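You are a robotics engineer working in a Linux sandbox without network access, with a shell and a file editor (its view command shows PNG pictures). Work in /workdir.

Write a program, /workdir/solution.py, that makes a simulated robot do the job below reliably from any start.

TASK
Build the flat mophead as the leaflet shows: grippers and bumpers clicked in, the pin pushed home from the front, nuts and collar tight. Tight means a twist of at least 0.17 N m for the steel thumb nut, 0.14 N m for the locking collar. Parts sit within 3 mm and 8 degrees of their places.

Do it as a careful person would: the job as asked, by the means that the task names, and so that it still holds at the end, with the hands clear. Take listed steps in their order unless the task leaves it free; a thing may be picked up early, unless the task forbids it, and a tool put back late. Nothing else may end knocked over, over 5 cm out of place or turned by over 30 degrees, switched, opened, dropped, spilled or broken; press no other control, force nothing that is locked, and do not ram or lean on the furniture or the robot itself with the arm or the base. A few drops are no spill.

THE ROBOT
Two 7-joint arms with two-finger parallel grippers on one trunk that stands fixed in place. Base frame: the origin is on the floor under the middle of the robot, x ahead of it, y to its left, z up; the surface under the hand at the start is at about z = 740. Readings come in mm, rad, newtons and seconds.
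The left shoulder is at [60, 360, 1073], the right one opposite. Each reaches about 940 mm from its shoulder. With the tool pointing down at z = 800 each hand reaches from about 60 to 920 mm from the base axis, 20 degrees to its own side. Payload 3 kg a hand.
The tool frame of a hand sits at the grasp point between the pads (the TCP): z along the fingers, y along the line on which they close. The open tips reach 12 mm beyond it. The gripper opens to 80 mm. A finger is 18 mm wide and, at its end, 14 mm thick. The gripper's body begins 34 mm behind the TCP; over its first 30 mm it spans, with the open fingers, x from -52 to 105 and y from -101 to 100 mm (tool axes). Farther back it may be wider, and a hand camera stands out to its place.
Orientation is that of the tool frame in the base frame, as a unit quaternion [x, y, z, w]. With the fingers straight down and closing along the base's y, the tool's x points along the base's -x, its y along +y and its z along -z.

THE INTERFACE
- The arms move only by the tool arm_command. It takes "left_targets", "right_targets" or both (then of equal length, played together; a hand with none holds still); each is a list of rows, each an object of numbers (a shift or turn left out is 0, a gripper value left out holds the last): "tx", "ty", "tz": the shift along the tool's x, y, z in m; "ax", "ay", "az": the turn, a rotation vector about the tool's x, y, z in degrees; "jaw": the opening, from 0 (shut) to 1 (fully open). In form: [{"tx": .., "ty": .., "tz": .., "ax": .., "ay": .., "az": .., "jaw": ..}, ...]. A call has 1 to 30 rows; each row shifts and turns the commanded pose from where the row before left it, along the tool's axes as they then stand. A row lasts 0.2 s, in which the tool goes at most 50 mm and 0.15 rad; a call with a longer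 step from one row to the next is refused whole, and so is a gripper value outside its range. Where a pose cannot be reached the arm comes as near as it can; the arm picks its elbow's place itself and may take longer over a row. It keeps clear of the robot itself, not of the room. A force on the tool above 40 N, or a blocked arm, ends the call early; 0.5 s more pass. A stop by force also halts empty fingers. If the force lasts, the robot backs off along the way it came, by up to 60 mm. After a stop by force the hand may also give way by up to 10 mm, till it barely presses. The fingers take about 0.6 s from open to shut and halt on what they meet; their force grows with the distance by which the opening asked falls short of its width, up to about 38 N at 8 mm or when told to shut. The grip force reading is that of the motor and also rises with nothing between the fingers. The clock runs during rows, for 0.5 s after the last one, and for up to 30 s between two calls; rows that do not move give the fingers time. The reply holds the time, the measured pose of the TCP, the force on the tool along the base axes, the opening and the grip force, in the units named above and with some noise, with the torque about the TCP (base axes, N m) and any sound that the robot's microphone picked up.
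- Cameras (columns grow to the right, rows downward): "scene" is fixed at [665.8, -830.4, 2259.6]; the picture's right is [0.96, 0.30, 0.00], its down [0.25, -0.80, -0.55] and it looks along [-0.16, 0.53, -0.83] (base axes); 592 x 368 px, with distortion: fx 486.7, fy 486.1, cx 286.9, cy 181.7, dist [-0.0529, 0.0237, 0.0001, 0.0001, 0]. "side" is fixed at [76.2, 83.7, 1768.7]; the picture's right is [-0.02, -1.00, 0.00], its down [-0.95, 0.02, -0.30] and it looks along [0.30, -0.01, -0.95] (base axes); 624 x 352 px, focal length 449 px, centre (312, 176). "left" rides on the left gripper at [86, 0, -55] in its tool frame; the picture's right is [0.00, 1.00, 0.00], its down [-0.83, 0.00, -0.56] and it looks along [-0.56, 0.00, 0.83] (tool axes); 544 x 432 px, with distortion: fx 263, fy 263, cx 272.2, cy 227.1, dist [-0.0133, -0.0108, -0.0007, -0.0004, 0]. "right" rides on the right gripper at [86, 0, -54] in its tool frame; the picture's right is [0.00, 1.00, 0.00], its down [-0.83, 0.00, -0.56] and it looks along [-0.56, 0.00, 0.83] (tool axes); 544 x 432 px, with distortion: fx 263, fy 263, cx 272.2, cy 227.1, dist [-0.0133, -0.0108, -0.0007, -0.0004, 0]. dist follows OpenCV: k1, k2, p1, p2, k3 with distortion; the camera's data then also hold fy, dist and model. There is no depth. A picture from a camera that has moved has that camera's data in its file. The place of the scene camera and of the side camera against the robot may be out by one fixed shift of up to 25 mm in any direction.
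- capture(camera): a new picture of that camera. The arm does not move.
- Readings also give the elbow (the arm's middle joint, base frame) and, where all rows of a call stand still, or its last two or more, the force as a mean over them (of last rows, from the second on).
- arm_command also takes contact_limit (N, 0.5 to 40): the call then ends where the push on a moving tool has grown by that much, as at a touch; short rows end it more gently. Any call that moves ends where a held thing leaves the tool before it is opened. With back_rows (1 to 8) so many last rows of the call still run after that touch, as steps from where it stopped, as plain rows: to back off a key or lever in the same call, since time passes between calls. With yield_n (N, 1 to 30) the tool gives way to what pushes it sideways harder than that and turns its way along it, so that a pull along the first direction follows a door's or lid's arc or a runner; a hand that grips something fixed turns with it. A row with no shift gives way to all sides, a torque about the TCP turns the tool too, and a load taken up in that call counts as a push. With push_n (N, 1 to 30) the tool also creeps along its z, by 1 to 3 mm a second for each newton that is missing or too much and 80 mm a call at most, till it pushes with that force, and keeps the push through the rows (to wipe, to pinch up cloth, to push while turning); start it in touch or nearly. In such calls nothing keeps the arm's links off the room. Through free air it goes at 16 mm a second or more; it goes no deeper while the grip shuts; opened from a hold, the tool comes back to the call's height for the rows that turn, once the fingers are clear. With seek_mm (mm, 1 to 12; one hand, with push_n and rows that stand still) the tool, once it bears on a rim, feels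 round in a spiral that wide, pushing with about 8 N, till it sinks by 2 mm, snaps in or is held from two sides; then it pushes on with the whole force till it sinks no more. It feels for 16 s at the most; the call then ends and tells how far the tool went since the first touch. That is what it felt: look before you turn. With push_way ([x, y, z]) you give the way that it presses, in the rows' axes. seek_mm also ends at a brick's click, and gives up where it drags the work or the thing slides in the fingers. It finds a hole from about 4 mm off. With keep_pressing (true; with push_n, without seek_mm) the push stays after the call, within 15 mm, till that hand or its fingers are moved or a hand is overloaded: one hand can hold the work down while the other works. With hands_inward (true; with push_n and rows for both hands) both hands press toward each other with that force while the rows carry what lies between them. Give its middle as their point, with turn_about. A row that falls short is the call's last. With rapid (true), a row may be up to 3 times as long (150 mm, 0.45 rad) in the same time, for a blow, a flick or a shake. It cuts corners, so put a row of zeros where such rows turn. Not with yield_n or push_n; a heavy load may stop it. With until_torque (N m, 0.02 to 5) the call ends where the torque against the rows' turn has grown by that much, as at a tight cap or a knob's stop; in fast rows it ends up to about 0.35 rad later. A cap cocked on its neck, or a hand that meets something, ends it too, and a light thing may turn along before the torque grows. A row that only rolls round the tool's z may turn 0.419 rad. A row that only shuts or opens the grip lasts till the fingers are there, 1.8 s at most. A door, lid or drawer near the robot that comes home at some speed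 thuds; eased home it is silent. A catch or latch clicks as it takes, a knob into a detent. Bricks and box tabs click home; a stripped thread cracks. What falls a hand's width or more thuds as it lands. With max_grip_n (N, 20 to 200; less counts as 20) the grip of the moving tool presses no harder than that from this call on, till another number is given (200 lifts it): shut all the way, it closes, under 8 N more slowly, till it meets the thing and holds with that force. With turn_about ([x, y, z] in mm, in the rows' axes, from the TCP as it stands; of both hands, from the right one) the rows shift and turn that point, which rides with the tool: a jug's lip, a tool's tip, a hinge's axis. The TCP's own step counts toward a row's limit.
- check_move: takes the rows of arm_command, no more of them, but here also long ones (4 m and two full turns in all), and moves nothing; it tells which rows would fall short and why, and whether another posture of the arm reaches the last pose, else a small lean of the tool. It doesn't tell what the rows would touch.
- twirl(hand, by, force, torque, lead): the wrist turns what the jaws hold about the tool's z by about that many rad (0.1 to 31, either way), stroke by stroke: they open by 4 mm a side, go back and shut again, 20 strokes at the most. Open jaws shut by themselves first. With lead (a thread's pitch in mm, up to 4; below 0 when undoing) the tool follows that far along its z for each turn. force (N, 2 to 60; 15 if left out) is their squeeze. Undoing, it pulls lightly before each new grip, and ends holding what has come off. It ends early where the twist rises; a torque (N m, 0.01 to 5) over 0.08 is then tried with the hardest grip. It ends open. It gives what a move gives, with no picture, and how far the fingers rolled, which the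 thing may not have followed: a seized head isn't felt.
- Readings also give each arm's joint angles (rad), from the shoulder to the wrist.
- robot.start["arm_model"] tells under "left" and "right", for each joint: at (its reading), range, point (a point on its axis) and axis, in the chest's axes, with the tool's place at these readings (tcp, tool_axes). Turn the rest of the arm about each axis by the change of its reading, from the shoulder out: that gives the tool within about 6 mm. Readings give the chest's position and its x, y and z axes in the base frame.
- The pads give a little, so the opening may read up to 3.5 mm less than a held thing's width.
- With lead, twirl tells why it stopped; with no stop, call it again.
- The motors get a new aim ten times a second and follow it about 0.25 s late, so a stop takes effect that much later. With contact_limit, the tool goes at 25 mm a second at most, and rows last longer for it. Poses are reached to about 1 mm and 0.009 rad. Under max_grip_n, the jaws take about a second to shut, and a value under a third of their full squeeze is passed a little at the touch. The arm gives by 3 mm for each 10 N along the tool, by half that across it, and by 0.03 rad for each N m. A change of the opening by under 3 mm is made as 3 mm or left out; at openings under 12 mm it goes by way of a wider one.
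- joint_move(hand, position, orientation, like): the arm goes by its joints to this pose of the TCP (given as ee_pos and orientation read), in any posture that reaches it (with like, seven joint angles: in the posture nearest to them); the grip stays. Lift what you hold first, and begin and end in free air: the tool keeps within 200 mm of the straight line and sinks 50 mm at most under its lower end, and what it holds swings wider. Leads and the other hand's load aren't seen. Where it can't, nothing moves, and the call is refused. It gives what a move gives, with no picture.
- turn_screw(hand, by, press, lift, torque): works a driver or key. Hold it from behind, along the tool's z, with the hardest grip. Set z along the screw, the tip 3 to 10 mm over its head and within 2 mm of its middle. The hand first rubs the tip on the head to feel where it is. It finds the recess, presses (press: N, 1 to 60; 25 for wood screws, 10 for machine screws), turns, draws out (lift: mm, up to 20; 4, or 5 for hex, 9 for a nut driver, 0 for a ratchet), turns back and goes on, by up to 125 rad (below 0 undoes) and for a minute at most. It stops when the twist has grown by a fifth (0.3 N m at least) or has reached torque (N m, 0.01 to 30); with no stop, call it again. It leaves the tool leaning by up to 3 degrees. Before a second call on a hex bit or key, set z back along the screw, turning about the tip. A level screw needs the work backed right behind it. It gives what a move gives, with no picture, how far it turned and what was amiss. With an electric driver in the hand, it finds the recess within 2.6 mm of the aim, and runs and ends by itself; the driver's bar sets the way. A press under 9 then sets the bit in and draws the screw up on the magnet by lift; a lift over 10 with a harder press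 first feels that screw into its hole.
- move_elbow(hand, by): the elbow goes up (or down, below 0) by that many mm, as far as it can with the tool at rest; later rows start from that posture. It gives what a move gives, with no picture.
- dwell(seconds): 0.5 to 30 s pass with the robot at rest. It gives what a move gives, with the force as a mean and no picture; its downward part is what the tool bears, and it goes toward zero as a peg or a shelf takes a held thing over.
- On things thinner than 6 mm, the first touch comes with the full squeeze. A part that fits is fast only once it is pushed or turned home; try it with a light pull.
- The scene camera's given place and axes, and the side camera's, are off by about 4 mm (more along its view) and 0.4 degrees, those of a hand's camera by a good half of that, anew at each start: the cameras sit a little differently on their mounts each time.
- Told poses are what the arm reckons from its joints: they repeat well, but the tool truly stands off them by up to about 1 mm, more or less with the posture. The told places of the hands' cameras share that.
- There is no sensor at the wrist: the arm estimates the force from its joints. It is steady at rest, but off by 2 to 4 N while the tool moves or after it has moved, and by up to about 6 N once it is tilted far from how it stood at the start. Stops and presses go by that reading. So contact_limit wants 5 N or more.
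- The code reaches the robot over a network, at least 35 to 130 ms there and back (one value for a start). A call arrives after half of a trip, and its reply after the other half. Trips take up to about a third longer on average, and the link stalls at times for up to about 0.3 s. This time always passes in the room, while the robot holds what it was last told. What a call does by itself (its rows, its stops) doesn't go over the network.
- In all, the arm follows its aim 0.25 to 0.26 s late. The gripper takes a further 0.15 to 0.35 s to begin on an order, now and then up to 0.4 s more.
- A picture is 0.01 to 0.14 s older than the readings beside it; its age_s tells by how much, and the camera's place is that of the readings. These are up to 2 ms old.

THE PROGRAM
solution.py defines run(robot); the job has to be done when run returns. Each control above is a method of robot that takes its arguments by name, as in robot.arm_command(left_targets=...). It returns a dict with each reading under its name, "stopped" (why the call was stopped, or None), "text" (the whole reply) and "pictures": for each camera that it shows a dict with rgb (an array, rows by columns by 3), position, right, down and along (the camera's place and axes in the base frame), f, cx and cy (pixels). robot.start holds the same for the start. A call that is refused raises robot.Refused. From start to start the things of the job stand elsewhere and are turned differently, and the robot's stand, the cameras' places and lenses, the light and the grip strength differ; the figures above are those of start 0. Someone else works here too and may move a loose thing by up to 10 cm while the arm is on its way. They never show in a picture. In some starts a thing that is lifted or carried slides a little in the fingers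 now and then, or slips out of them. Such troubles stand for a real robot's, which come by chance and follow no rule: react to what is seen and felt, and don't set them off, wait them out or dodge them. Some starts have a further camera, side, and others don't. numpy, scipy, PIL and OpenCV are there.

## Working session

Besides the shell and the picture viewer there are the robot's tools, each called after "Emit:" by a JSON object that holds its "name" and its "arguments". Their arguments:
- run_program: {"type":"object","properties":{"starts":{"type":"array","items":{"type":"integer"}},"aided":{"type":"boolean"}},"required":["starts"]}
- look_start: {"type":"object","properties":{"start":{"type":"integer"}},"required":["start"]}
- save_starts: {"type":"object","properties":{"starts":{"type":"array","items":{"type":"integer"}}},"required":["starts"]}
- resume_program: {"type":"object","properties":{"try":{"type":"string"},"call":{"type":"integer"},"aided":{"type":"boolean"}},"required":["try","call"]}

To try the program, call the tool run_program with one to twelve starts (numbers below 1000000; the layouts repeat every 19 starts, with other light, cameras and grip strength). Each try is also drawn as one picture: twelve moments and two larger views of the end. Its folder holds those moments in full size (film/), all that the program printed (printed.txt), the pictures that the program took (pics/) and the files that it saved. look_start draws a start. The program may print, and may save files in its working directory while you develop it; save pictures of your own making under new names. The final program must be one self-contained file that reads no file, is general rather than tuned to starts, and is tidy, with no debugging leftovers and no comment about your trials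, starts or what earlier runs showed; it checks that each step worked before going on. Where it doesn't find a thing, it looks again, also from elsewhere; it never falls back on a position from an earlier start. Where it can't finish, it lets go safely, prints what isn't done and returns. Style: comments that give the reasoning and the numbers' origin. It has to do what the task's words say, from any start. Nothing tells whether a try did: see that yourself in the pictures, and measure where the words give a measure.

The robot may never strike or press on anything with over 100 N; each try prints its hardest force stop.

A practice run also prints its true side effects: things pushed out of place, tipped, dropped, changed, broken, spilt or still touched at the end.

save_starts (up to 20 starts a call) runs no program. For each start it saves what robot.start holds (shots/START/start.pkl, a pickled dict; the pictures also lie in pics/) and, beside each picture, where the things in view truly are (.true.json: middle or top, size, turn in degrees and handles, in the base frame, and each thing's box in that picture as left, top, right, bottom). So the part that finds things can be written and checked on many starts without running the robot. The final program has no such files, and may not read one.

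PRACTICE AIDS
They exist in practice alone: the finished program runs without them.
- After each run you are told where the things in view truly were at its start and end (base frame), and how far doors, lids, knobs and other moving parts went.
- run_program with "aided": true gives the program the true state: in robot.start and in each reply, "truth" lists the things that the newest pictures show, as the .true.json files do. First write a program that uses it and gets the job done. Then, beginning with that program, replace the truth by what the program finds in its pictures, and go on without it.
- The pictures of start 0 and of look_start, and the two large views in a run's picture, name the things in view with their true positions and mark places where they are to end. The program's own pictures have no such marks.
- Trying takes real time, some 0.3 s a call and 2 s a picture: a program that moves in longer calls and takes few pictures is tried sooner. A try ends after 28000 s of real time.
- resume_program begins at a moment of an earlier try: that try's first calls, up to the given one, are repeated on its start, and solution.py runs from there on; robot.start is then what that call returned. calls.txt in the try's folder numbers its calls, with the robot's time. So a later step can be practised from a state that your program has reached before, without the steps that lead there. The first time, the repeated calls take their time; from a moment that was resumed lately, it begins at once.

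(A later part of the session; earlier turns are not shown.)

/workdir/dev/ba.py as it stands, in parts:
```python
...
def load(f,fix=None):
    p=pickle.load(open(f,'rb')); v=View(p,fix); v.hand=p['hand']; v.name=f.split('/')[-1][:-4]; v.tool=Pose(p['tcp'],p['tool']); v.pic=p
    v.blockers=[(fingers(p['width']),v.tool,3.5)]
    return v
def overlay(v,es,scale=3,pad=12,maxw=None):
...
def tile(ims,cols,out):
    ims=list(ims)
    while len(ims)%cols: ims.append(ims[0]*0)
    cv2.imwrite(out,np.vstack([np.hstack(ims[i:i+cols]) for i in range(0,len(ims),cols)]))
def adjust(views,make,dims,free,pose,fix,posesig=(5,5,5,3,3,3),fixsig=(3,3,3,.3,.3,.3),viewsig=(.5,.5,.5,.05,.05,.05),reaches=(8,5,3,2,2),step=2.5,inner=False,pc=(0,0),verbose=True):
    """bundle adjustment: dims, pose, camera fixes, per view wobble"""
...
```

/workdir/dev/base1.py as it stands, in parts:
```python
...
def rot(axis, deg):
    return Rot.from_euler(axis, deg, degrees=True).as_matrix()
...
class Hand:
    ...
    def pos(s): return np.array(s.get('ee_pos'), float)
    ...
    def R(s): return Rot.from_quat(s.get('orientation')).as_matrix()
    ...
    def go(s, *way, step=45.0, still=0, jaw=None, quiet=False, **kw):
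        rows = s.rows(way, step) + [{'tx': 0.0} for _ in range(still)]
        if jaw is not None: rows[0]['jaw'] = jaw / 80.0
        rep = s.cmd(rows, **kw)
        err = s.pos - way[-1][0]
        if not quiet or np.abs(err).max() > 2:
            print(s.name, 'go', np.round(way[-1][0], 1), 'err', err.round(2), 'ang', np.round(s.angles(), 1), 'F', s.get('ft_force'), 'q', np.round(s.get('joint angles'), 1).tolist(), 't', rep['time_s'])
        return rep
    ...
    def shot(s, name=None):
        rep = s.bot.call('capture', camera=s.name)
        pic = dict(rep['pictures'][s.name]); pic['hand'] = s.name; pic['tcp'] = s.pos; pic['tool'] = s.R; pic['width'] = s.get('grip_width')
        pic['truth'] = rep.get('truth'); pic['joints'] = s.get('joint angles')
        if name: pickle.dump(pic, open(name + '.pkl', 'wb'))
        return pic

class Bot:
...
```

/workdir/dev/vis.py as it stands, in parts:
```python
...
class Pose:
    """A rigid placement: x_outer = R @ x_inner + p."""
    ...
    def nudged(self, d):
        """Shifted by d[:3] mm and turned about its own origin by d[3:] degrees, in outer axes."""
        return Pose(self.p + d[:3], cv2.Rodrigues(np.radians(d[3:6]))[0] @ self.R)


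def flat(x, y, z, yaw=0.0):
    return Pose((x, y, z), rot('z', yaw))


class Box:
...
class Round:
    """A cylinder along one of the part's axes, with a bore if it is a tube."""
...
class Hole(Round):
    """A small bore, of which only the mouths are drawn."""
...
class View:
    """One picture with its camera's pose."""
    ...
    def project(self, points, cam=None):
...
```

View /workdir/pics/m1.png

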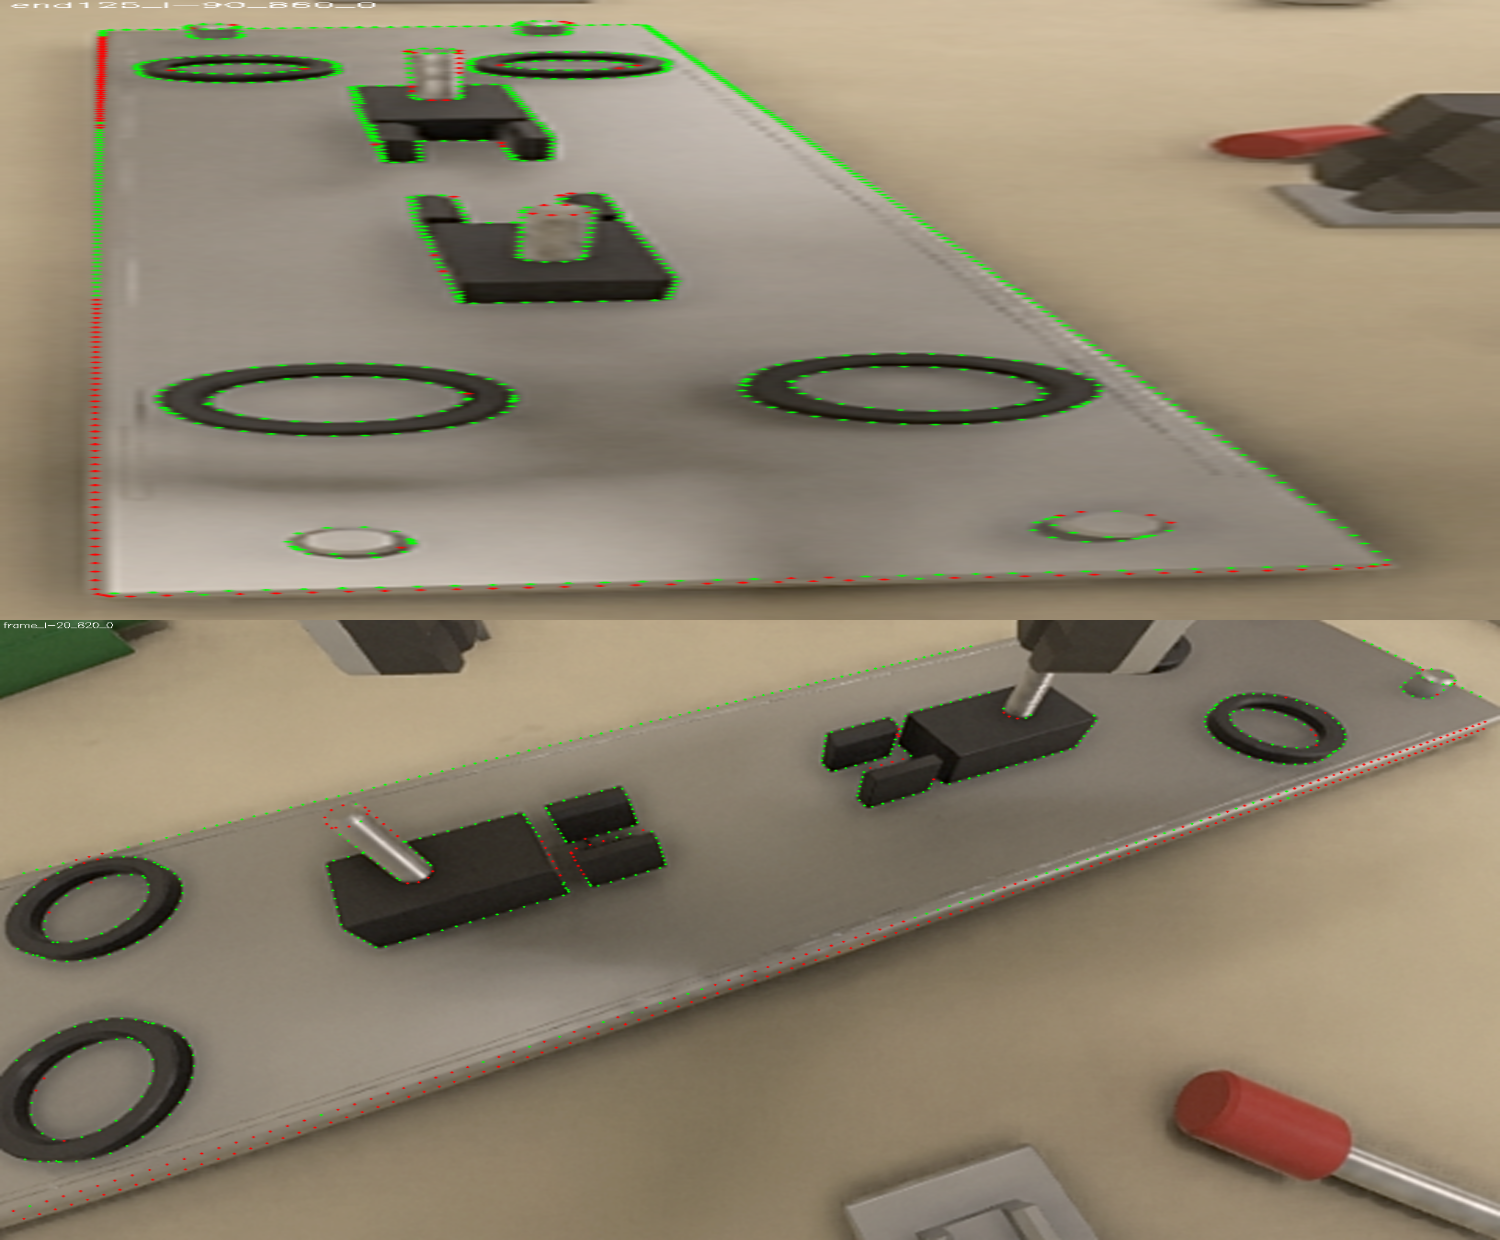

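```bash
cd /workdir/dev; cat > t2.py <<'EOF'
from ba import *
ims=[]
for f in ['runs/006_start8/frame_r90_900_0','runs/005_start0/self30','runs/005_start0/self0']:
    p=pickle.load(open('/workdir/'+f+'.pkl','rb')); im=p['rgb'][:,:,::-1]
    c={'0_0':150,'f30':215,'lf0':262}[f[-3:]]
    cr=im[275:400,c-70:c+45]; cr=(255*(cr/255.)**0.5).astype(np.uint8)
    ims.append(cv2.resize(cr,None,fx=4.5,fy=4.5,interpolation=cv2.INTER_CUBIC))
cv2.imwrite('/workdir/pics/m1.png',np.hstack(ims))
d,P,F=pickle.load(open('f8.pkl','rb'))
v=load('/workdir/runs/006_start8/frame_r90_900_0.pkl',F['right'].nudged(np.array([0,-1.57,2.3,0,0,0])))
for q in [(9,-40,12),(9,-48,12),(9,-54,12),(9,-40,-6),(9,-48,-6),(-9,-40,-6),(-9,-40,12)]:
    print(q,((v.project(v.tool(q))-[80,275]+.5)*4.5).round())
EOF
python3 t2.py
```

```text
(9, -40, 12) [408.  95.]
(9, -48, 12) [315.  94.]
(9, -54, 12) [246.  94.]
(9, -40, -6) [331. 285.]
(9, -48, -6) [223. 284.]
(-9, -40, -6) [388. 413.]
(-9, -40, 12) [450. 224.]
```

View /workdir/pics/m1.png

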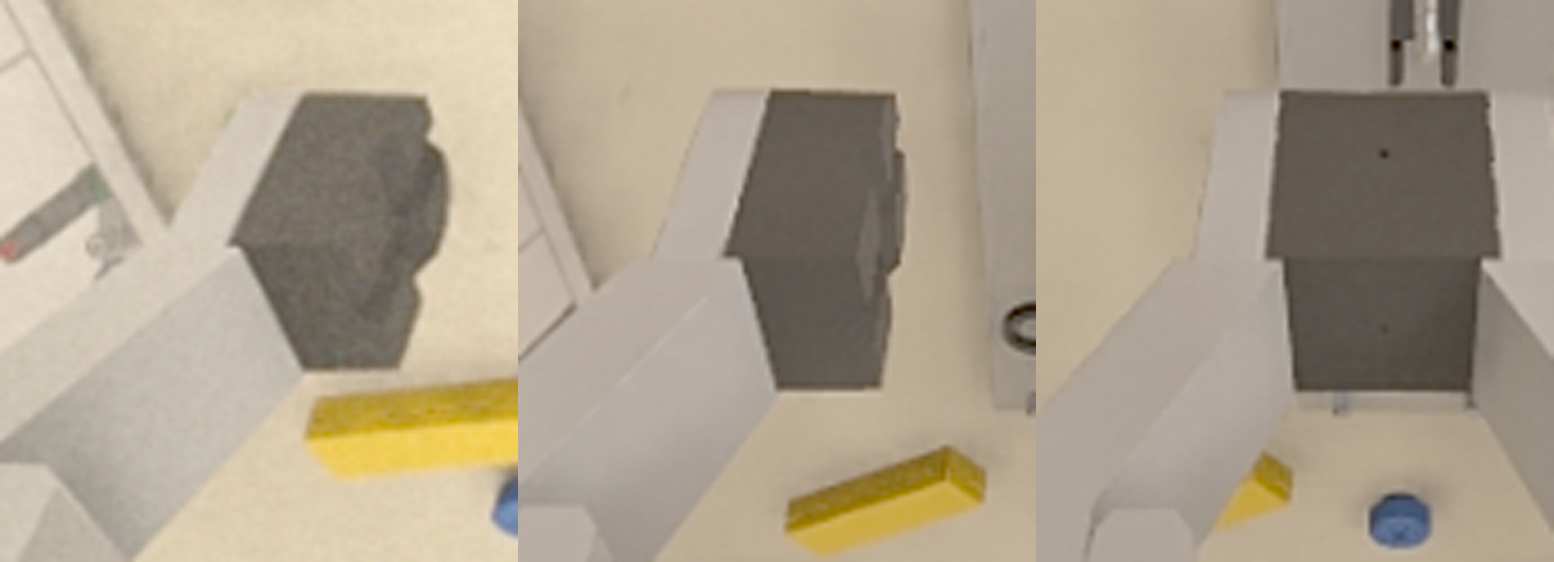

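```bash
cd /workdir; cat dev/base1.py > solution.py; cat >> solution.py <<'EOF'

def run(robot):
    b = Bot(robot); L, R = b.left, b.right
    T = {}
    for t in robot.start['truth']: T.setdefault(t['name'], []).append(t)
    def near(name, xy): return min(T[name], key=lambda t: np.hypot(*(np.array(t['centre'][:2]) - xy)))
    def orbit(h, c, yaws, name, z=850, back=0, tilt=0):
        h.go(([*h.pos[:2], 890], None, 0), ([c[0], c[1], 890], yaws[0]), quiet=True)
        for y in yaws:
            p = np.array([c[0], c[1], z]) + rot('z', y) @ [back, 0, 0]
            h.go((p, y, tilt), still=2, quiet=True); h.shot(f'{name}_{h.name[0]}{y}_{z}_{tilt}')
    F = np.array(T['bare mop frame'][0]['centre'])
    L.go(([420, 450, 1000], 0), quiet=True)
    orbit(R, F, (-40, 20, 90, 160), 'frame', 850, 0)
    for name, xy, z in [('locking collar', (747, 5), 810), ('end bumper', (712, -253), 800), ('steel thumb nut', (542, -241), 800), ('pivot pin', (499, 1), 805), ('socket stand', (620, -230), 800)]:
        c = near(name, xy)['centre'] if name in T else xy
        if name == 'locking collar': orbit(R, c, (-20, 0, 20), 'collar', z, -20)
        else: orbit(R, c, (-60, 10, 80, 150), name.split()[-1], z, 0)
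    orbit(R, (599, -389), (-100, -40, 10, 50, 100, 150), 'socket', 865, -50, 0)
    R.go(([*R.pos[:2], 900],), ([420, -450, 1000], 0), quiet=True)
    orbit(L, F, (40, -20, -90, -160), 'frame', 850, 0)
    orbit(L, (492, 60), (40, -20, -90, -160), 'rest', 800, 0)
    orbit(L, (488, 155), (60, 0, -80, -160), 'clamp', 800, 0)
    orbit(L, (535, 380), (60, 0, -80, -160), 'gripper', 790, 0)
    orbit(L, (766, 222), (70, 26, -20, -64), 'fork', 830, -25)
EOF
```

```text
(no output)
```

Emit:
{"name": "run_program", "arguments": {"starts": [8], "aided": true}}

```text
start 8: the program ran to its end; ended at 197 s after 116 calls; force stops 0; side effects: none; picture: runs/007_start8/film.png
truly, at the start (base frame, mm): bare mop frame middle [615.0, 56.0, 766.0], turned -85.0 degrees; saddle clamp middle [488.0, 155.0, 748.0], turned -80.0 degrees; saddle clamp middle [755.0, 115.0, 748.0], turned -167.0 degrees; swivel fork middle [766.0, 222.0, 762.0], turned 116.0 degrees; pole socket middle [599.0, -389.0, 788.0], turned -129.0 degrees; pivot pin middle [499.0, 1.0, 747.0], turned 129.0 degrees; cloth gripper middle [535.0, 380.0, 747.0], turned 81.0 degrees; cloth gripper middle [473.0, 353.0, 747.0], turned 80.0 degrees; cloth gripper middle [739.0, 408.0, 747.0], turned -18.0 degrees; cloth gripper middle [568.0, 284.0, 747.0], turned 64.0 degrees; end bumper middle [758.0, 351.0, 748.0], turned -79.0 degrees; steel thumb nut middle [462.0, -204.0, 747.0], turned 55.0 degrees; end bumper middle [712.0, -253.0, 748.0], turned -104.0 degrees; steel thumb nut middle [542.0, -241.0, 747.0], turned -119.0 degrees; locking collar middle [747.0, 5.0, 751.0], turned 76.0 degrees; socket stand middle [620.0, -230.0, 751.0], turned -90.0 degrees
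truly, at the end (base frame, mm): bare mop frame middle [615.0, 56.0, 766.0], turned -85.0 degrees; saddle clamp middle [488.0, 155.0, 748.0], turned -80.0 degrees; saddle clamp middle [755.0, 115.0, 748.0], turned -167.0 degrees; swivel fork middle [766.0, 222.0, 762.0], turned 116.0 degrees; pole socket middle [599.0, -389.0, 788.0], turned -129.0 degrees; pivot pin middle [499.0, 1.0, 747.0], turned 129.0 degrees; cloth gripper middle [535.0, 380.0, 747.0], turned 81.0 degrees; cloth gripper middle [473.0, 353.0, 747.0], turned 80.0 degrees; cloth gripper middle [739.0, 408.0, 747.0], turned -18.0 degrees; cloth gripper middle [568.0, 284.0, 747.0], turned 64.0 degrees; end bumper middle [758.0, 351.0, 748.0], turned -79.0 degrees; steel thumb nut middle [462.0, -204.0, 747.0], turned 55.0 degrees; end bumper middle [712.0, -253.0, 748.0], turned -104.0 degrees; steel thumb nut middle [542.0, -241.0, 747.0], turned -119.0 degrees; locking collar middle [747.0, 5.0, 751.0], turned 76.0 degrees; leaflet middle [919.0, 60.0, 873.0], turned -90.0 degrees
   STOPPED stopped in row 6 (left hand): the arm was blocked (forearm on something outside); the commanded pose is now the measured one
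left go [535. 380. 790.] err [ 0.4 -5.9  2. ] ang [26.4  0.6] F [1.1, -0.4, 0.0] q [-0.7, 0.5, 0.6, 2.4, -0.7, 0.4, 0.9] t 180.9
   STOPPED stopped in row 3 (left hand): the arm was blocked (forearm on something outside); the commanded pose is now the measured one
left go [535. 380. 790.] err [ 0.1 -5.7  1.9] ang [17.8  0.6] F [1.6, 0.2, 0.3] q [-0.8, 0.5, 0.6, 2.4, -0.7, 0.4, 0.8] t 182.1
   STOPPED stopped in row 3 (left hand): the arm was blocked (forearm on something outside); the commanded pose is now the measured one
left go [535. 380. 790.] err [ -0.1 -10.4   3.8] ang [7.8 0.8] F [0.4, -0.5, -0.5] q [-0.7, 0.5, 0.6, 2.4, -0.7, 0.4, 0.6] t 184.4
```

```bash
cd /workdir; ls runs/007_start8/film; python3 - <<'EOF'
import pickle,glob,numpy as np,os,cv2
fs=sorted(glob.glob('runs/007_start8/*.pkl'),key=os.path.getmtime)
for f in fs:
    p=pickle.load(open(f,'rb'))
    if p['hand']=='left' or 'socket' in f: print(f[16:],np.round(p['joints'],2).tolist())
f=sorted(glob.glob('runs/007_start8/film/*'))
cv2.imwrite('pics/m1.png',np.hstack([cv2.imread(x) for x in f[9:11]]))
EOF
```

```text
00_0s.png
01_11s.png
02_28s.png
03_53s.png
04_68s.png
05_81s.png
06_98s.png
07_112s.png
08_128s.png
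09_159s.png
10_178s.png
11_197s.png
socket_r-100_865_0.pkl [-0.39, 0.36, 0.42, 2.22, -0.25, 0.61, 1.96]
socket_r-40_865_0.pkl [-0.64, 0.27, 0.62, 2.39, -0.31, 0.54, 0.92]
socket_r10_865_0.pkl [-0.88, 0.29, 0.77, 2.41, -0.39, 0.56, 0.02]
socket_r50_865_0.pkl [-1.0, 0.37, 0.83, 2.34, -0.5, 0.6, -0.65]
socket_r100_865_0.pkl [-1.07, 0.56, 0.93, 2.17, -0.68, 0.74, -1.43]
socket_r150_865_0.pkl [-1.06, 0.73, 1.02, 2.04, -0.85, 0.87, -2.16]
frame_l40_850_0.pkl [0.4, 0.55, 0.11, 1.89, -0.09, 0.7, 1.26]
frame_l-20_850_0.pkl [0.23, 0.57, 0.29, 1.89, -0.25, 0.71, 0.32]
frame_l-90_850_0.pkl [0.02, 0.62, 0.51, 1.88, -0.43, 0.74, -0.8]
frame_l-160_850_0.pkl [-0.17, 0.71, 0.73, 1.86, -0.64, 0.82, -1.9]
rest_l40_800_0.pkl [0.34, 0.45, 0.24, 2.29, -0.25, 0.43, 1.48]
rest_l-20_800_0.pkl [0.15, 0.48, 0.42, 2.28, -0.44, 0.46, 0.58]
rest_l-90_800_0.pkl [-0.1, 0.56, 0.64, 2.25, -0.68, 0.53, -0.49]
rest_l-160_800_0.pkl [-0.3, 0.67, 0.84, 2.23, -0.9, 0.63, -1.58]
clamp_l60_800_0.pkl [-0.04, 0.38, 0.42, 2.45, -0.43, 0.37, 1.8]
clamp_l0_800_0.pkl [-0.25, 0.44, 0.61, 2.43, -0.63, 0.42, 0.9]
clamp_l-80_800_0.pkl [-0.49, 0.55, 0.83, 2.4, -0.88, 0.52, -0.33]
clamp_l-160_800_0.pkl [-0.69, 0.7, 1.01, 2.38, -1.1, 0.66, -1.6]
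gripper_l60_790_0.pkl [-0.66, 0.44, 0.52, 2.43, -0.61, 0.39, 1.44]
gripper_l0_790_0.pkl [-0.72, 0.46, 0.59, 2.42, -0.7, 0.41, 0.93]
gripper_l-80_790_0.pkl [-0.75, 0.47, 0.62, 2.42, -0.72, 0.41, 0.8]
gripper_l-160_790_0.pkl [-0.73, 0.46, 0.61, 2.43, -0.72, 0.4, 0.63]
fork_l70_830_0.pkl [-0.14, 0.89, 0.48, 1.46, -0.48, 0.91, 1.71]
fork_l26_830_0.pkl [-0.28, 0.89, 0.62, 1.54, -0.61, 0.91, 1.0]
fork_l-20_830_0.pkl [-0.4, 0.93, 0.74, 1.56, -0.73, 0.95, 0.23]
fork_l-64_830_0.pkl [-0.47, 1.02, 0.84, 1.5, -0.84, 1.01, -0.53]
```

View /workdir/pics/m1.png

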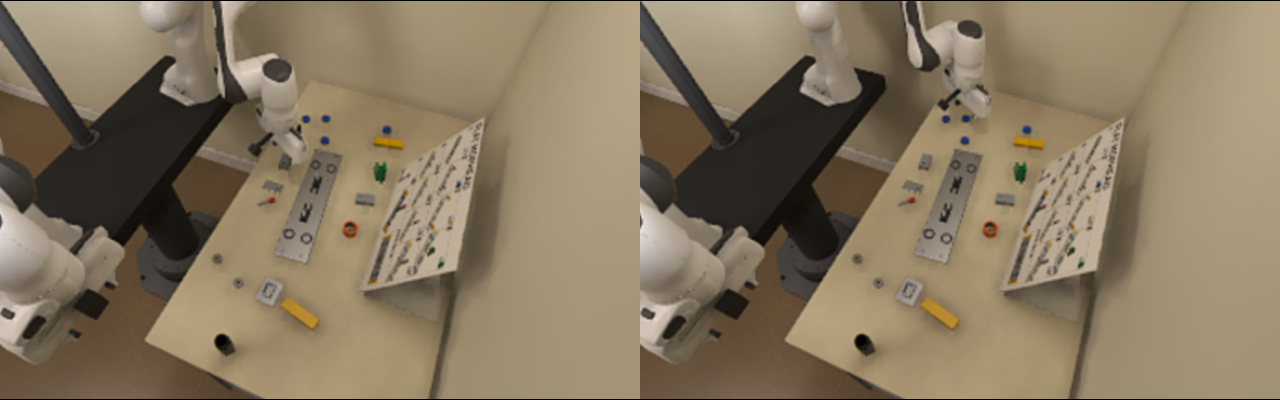

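```bash
cd /workdir
cd dev; cat > t3.py <<'EOF'
from ba import *
import json
ims=[]
for i in (0,1,4,6,7,9,13,18):
    d=pickle.load(open(f'/workdir/shots/{i}/start.pkl','rb'))
    v=View(d['pictures']['left'])
    X,Y=np.meshgrid(np.arange(1150,200,-2.5),np.arange(750,-100,-2.5),indexing='ij')
    px=v.project(np.stack([X,Y,X*0+740],-1)).astype(np.float32)
    im=cv2.remap(v.rgb[:,:,::-1].copy(),px[...,0],px[...,1],cv2.INTER_LINEAR)
    for y in (500,600): cv2.line(im,(int((750-y)/2.5),0),(int((750-y)/2.5),20),(0,0,255),1); cv2.line(im,(int((750-y)/2.5),200),(int((750-y)/2.5),380),(0,0,255),1)
    for x in (400,600,800,1000): cv2.line(im,(0,int((1150-x)/2.5)),(20,int((1150-x)/2.5)),(0,255,0),1)
    cv2.putText(im,str(i),(300,15),0,.5,(255,255,255),1); ims.append(im)
tile(ims,4,'/workdir/pics/m1.png')
EOF
python3 t3.py
```

```text
(no output)
```

View /workdir/pics/m1.png

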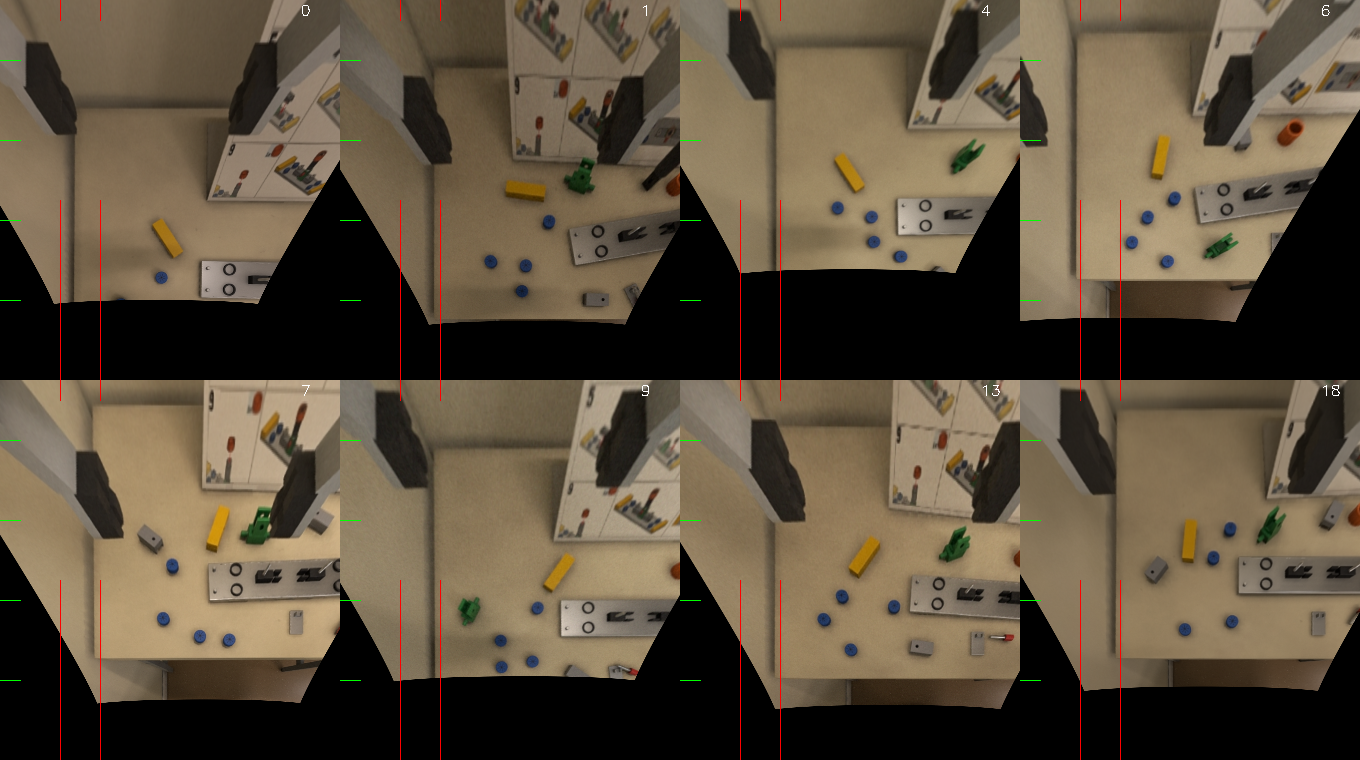

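```bash
cd /workdir/dev; cat > t4.py <<'EOF'
from ba import *
import t1
run='/workdir/runs/007_start8/'
d0=dict(L=189,W=44.5,T=8,b0=42.15,b1=77.85,bw=9.85,bh=13.9,su=64,sr=3,st=49,ru=124,rv=24,ro=14.4,ri=10.65,rh=4,c0=22.6,c1=37.85,cv0=5.6,cv1=9.9,ch=13.9,pu=176,pv=26,pr=4,ph=7)
def mk(d):
    S=t1.make(d)
    for s in S:
        if s.tone=='grey': s.edges=False
    return S
views=[load(f) for f in sorted(glob.glob(run+'frame*.pkl'))]
d,P,F,es,w=adjust(views,mk,d0,[],flat(615,56,740,-85),{'left':Pose(),'right':Pose()},posesig=(5,5,0,0,0,3),reaches=(10,6,3,2,2))
pickle.dump(F,open('fix8.pkl','wb'))
M={}
M['collar']=(lambda d:[Round('z',(0,0),d['r'],(0,d['h']),'red',bore=d['ri'])],dict(r=20,h=22,ri=15),flat(747,5,740))
M['bumper']=(lambda d:[Box((-d['w'],d['w']),(-d['l'],d['l']),(0,d['h']),'yellow')],dict(w=14,l=47,h=16),flat(712,-253,740,-104))
M['nut']=(lambda d:[Round('z',(0,0),d['r'],(0,d['h']),'grey'),Hole('z',(0,0),d['ri'],(0,d['h']),'hole')],dict(r=12.5,h=14,ri=3.3),flat(542,-241,740))
M['gripper']=(lambda d:[Round('z',(0,0),d['r'],(d['z0'],d['h']),'blue'),Round('z',(0,0),10,(0,d['z0']),'blue',edges=False)],dict(r=14.5,h=15,z0=4),flat(535,380,740))
M['clamp']=(lambda d:[Box((-d['l'],d['l']),(-d['w'],d['w']),(d['z0'],d['h']),'grey'),Box((-d['l'],d['l']),(d['wi'],d['w']),(0,d['z0']),'grey'),Box((-d['l'],d['l']),(-d['wi'],-d['w']),(0,d['z0']),'grey'),Hole('z',(d['hu'],0),d['hr'],(d['z0'],d['h']),'hole')],dict(l=26.5,w=14.5,h=17,z0=8,wi=11,hu=11,hr=3.6),flat(488,155,740,-80))
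M['fork']=(lambda d:[Box((-d['l'],d['l']),(-d['w'],d['w']),(0,d['h']),'green'),Round('x',(0,d['tz']),d['tr'],(-d['tl'],d['tl']),'green')]+[Box((-d['cl'],d['cl']),(s*d['c0'],s*d['c1']),(d['h'],d['H']),'green') for s in(1,-1)]+[Hole('y',(0,d['hz']),d['hr'],(s*d['c0'],s*d['c1']),'hole') for s in (1,-1)],dict(l=22,w=14.5,h=15,tz=8,tr=5,tl=38,cl=15,c0=7.5,c1=14.5,H=45,hz=32,hr=4.5),flat(766,222,740,116))
M['socket']=(lambda d:[Box((-d['l'],d['l']),(-d['w'],d['w']),(0,d['h']),'black'),Round('z',(0,0),d['r'],(d['h'],d['h2']),'black'),Round('z',(0,0),d['r2'],(d['h2'],d['H']),'black',bore=d['ri']),Hole('y',(0,d['hz']),d['hr'],(-d['w'],d['w']),'hole')],dict(l=11,w=7,h=30,r=16,h2=76,r2=15,H=96,ri=11.5,hz=14,hr=4),flat(599,-389,740,-129))
M['pin']=(lambda d:[Round('y',(0,0),d['r'],(-25.5,d['y1']),'red'),Round('y',(0,0),d['r2'],(d['y1'],d['y2']),'grey')],dict(r=7.5,y1=-8.5,y2=25.5,r2=3.5),Pose((499,1,746.3),rot('z',129)@rot('x',-6)))
ims=[]
for n in sys.argv[1:]:
    make,dims,pose=M[n]; print('---',n)
    views=[load(f) for f in sorted(glob.glob(run+n+'_*.pkl'))][:6]
    FF={h:F[h] for h in set(v.hand for v in views)}
    if n=='clamp' and 0: pose=pose@flat(0,0,0,180)
    d,P,_,es,w=adjust(views,make,dims,list(dims),pose,FF,posesig=(3,3,1,3,3,3) if n=='pin' else (3,3,0,0,0,3),fixsig=(.1,.1,.1,.01,.01,.01),viewsig=(.3,.3,.1,.02,.02,.02),reaches=(6,4,3,2,2,2),step=1.5,inner=n in('fork','socket'))
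    ims+=[overlay(v,[e],maxw=330) for v,e in list(zip(views,es))[:4]]+[np.zeros((332,332,3),np.uint8)]*(4-min(4,len(views)))
tile(ims,4,'/workdir/pics/m1.png')
EOF
python3 t4.py collar bumper nut gripper clamp fork socket pin | grep -v "^fix.*0.1  0.1"; python3 - <<'EOF'
import cv2
im=cv2.imread('/workdir/pics/m1.png'); cv2.imwrite('/workdir/pics/m2.png',im[332*4:])
EOF
```

```text
median |r| 0.153 inliers 0.97
{}
pose [615.34  55.53 740.  ] [-84.64  -0.    -0.  ] [0.19 0.19 0.   0.   0.   0.21]
fix left [ 0.1  -0.15  1.77] [-0.12  0.08  0.18] [0.42 0.33 0.26 0.07 0.12 0.17]
fix right [-0.57 -0.5  -3.05] [-0.06  0.07 -0.08] [0.43 0.34 0.26 0.07 0.12 0.18]
--- collar
median |r| 0.143 inliers 0.94
{'r': (19.38, 0.07), 'h': (20.97, 0.18), 'ri': (14.93, 0.12)}
pose [746.91   4.71 740.  ] [-0. -0. -0.] [0.25 0.21 0.   0.   0.   3.  ]
--- bumper
median |r| 0.185 inliers 0.77
{'w': (13.97, 0.06), 'l': (46.68, 0.12), 'h': (12.4, 0.26)}
pose [ 712.47 -253.24  740.  ] [-104.07    0.      0.  ] [0.17 0.16 0.   0.   0.   0.06]
--- nut
median |r| 0.238 inliers 0.74
{'r': (12.01, 0.05), 'h': (11.23, 0.26), 'ri': (2.8, 0.14)}
pose [ 543.34 -241.9   740.  ] [ 0.  0. -0.] [0.17 0.17 0.   0.   0.   3.  ]
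--- gripper
median |r| 0.119 inliers 0.99
{'r': (14.28, 0.1), 'h': (11.8, 0.59), 'z0': (3.32, 0.64)}
pose [534.72 379.83 740.  ] [ 0. -0.  0.] [0.45 0.31 0.   0.   0.   3.  ]
--- clamp
median |r| 0.144 inliers 0.9
{'l': (26.24, 0.07), 'w': (14.34, 0.05), 'h': (14.74, 0.25), 'z0': (4.12, 0.29), 'wi': (10.19, 0.28), 'hu': (12.47, 0.1), 'hr': (3.72, 0.07)}
pose [488.06 155.31 740.  ] [-79.93  -0.    -0.  ] [0.16 0.16 0.   0.   0.   0.1 ]
--- fork
median |r| 0.198 inliers 0.88
{'l': (21.6, 0.07), 'w': (14.41, 0.09), 'h': (15.39, 0.19), 'tz': (7.66, 0.19), 'tr': (4.8, 0.06), 'tl': (36.81, 0.13), 'cl': (13.72, 0.05), 'c0': (7.46, 0.04), 'c1': (14.31, 0.05), 'H': (43.08, 0.14), 'hz': (32.64, 0.19), 'hr': (4.49, 0.08)}
pose [765.73 221.95 740.  ] [115.63   0.    -0.  ] [0.18 0.17 0.   0.   0.   0.08]
fix left [ 0.05 -0.04  1.76] [-0.12  0.07  0.18] [0.09 0.09 0.1  0.01 0.01 0.01]
--- socket
median |r| 0.292 inliers 0.72
{'l': (11.76, 0.07), 'w': (6.91, 0.07), 'h': (30.94, 0.28), 'r': (15.69, 0.03), 'h2': (75.51, 0.18), 'r2': (14.12, 0.05), 'H': (93.72, 0.16), 'ri': (12.15, 0.08), 'hz': (13.07, 0.33), 'hr': (4.38, 0.14)}
pose [ 599.68 -389.41  740.  ] [-128.07    0.     -0.  ] [0.14 0.14 0.   0.   0.   0.39]
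--- pin
median |r| 0.201 inliers 0.87
{'r': (7.16, 0.06), 'y1': (-8.22, 0.15), 'y2': (23.43, 0.24), 'r2': (3.96, 0.05)}
pose [5.0010e+02 6.7000e-01 7.4391e+02] [129.33  -5.06   4.11] [0.19 0.18 0.28 2.32 1.89 0.36]
```

View /workdir/pics/m2.png

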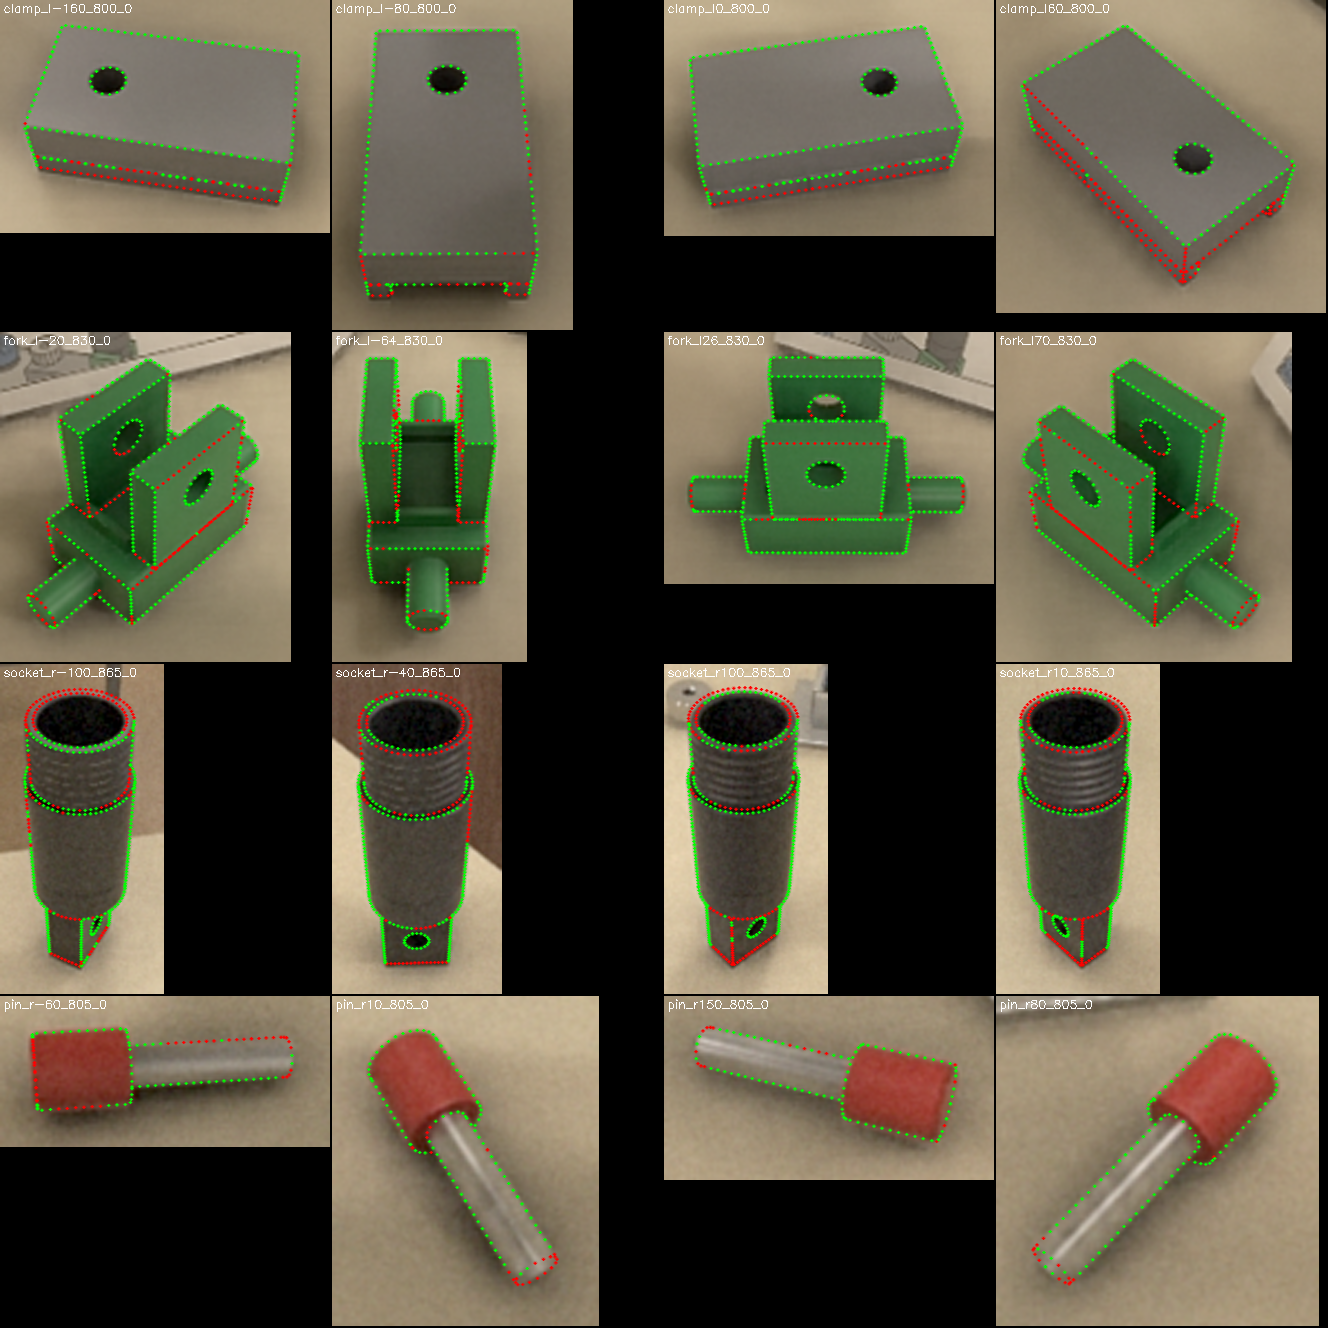

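```bash
cd /workdir/dev; sed -i 's/d0=dict(L=189,W=44.5,T=8,/d0=dict(L=189,W=44.5,T=10.3,/' t4.py; python3 t4.py collar bumper nut gripper clamp fork socket pin | grep -v "^fix.*0.1  0.1" | grep -v "^median" | cut -c1-260; python3 - <<'EOF'
import cv2
im=cv2.imread('/workdir/pics/m1.png'); cv2.imwrite('/workdir/pics/m2.png',im[:332*3])
EOF
```

```text
{}
pose [615.34  55.53 740.  ] [-84.64  -0.    -0.  ] [0.19 0.19 0.   0.   0.   0.21]
fix left [ 0.11  1.14 -0.11] [-0.12  0.07  0.18] [0.42 0.33 0.26 0.07 0.12 0.17]
fix right [-0.55  0.74 -4.95] [-0.08  0.06 -0.08] [0.43 0.34 0.26 0.07 0.12 0.18]
--- collar
{'r': (19.65, 0.07), 'h': (21.55, 0.18), 'ri': (15.26, 0.12)}
pose [748.53   4.73 740.  ] [ 0. -0. -0.] [0.25 0.21 0.   0.   0.   3.  ]
--- bumper
{'w': (13.85, 0.05), 'l': (46.86, 0.09), 'h': (14.63, 0.15)}
pose [ 712.47 -253.13  740.  ] [-104.07    0.     -0.  ] [0.16 0.16 0.   0.   0.   0.05]
fix right [-0.62  0.8  -4.95] [-0.08  0.06 -0.08] [0.09 0.08 0.1  0.01 0.01 0.01]
--- nut
{'r': (12.02, 0.05), 'h': (13.6, 0.23), 'ri': (3.01, 0.14)}
pose [ 543.32 -241.92  740.  ] [ 0.  0. -0.] [0.17 0.17 0.   0.   0.   3.  ]
fix right [-0.58  0.75 -4.95] [-0.08  0.06 -0.08] [0.09 0.09 0.1  0.01 0.01 0.01]
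--- gripper
{'r': (14.28, 0.1), 'h': (14.03, 0.59), 'z0': (5.53, 0.64)}
pose [534.76 379.86 740.  ] [ 0. -0.  0.] [0.45 0.31 0.   0.   0.   3.  ]
--- clamp
{'l': (26.3, 0.05), 'w': (14.35, 0.04), 'h': (16.76, 0.11), 'z0': (6.01, 0.16), 'wi': (10.71, 0.27), 'hu': (12.51, 0.1), 'hr': (3.74, 0.07)}
pose [488.09 155.32 740.  ] [-79.93  -0.    -0.  ] [0.16 0.16 0.   0.   0.   0.09]
fix left [ 0.05  1.08 -0.11] [-0.12  0.07  0.18] [0.08 0.08 0.1  0.01 0.01 0.01]
--- fork
{'l': (21.64, 0.06), 'w': (14.02, 0.08), 'h': (17.02, 0.2), 'tz': (8.88, 0.18), 'tr': (4.81, 0.06), 'tl': (37.09, 0.13), 'cl': (13.8, 0.05), 'c0': (7.52, 0.04), 'c1': (14.39, 0.05), 'H': (44.57, 0.13), 'hz': (34.0, 0.18), 'hr': (4.53, 0.08)}
pose [766.12 222.03 740.  ] [115.65   0.    -0.  ] [0.18 0.17 0.   0.   0.   0.08]
fix left [ 0.06  1.08 -0.11] [-0.12  0.07  0.18] [0.09 0.09 0.1  0.01 0.01 0.01]
--- socket
{'l': (11.79, 0.07), 'w': (6.86, 0.07), 'h': (33.26, 0.23), 'r': (15.68, 0.03), 'h2': (77.77, 0.13), 'r2': (13.92, 0.05), 'H': (95.04, 0.11), 'ri': (11.28, 0.06), 'hz': (15.32, 0.25), 'hr': (4.35, 0.13)}
pose [ 599.7  -389.43  740.  ] [-128.26    0.     -0.  ] [0.13 0.14 0.   0.   0.   0.36]
fix right [-0.62  0.78 -4.95] [-0.08  0.06 -0.08] [0.08 0.08 0.1  0.01 0.01 0.01]
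--- pin
{'r': (7.17, 0.05), 'y1': (-8.23, 0.15), 'y2': (23.44, 0.23), 'r2': (3.96, 0.05)}
pose [5.0011e+02 6.9000e-01 7.4600e+02] [129.39  -5.09   4.13] [0.19 0.18 0.28 2.32 1.89 0.36]
```

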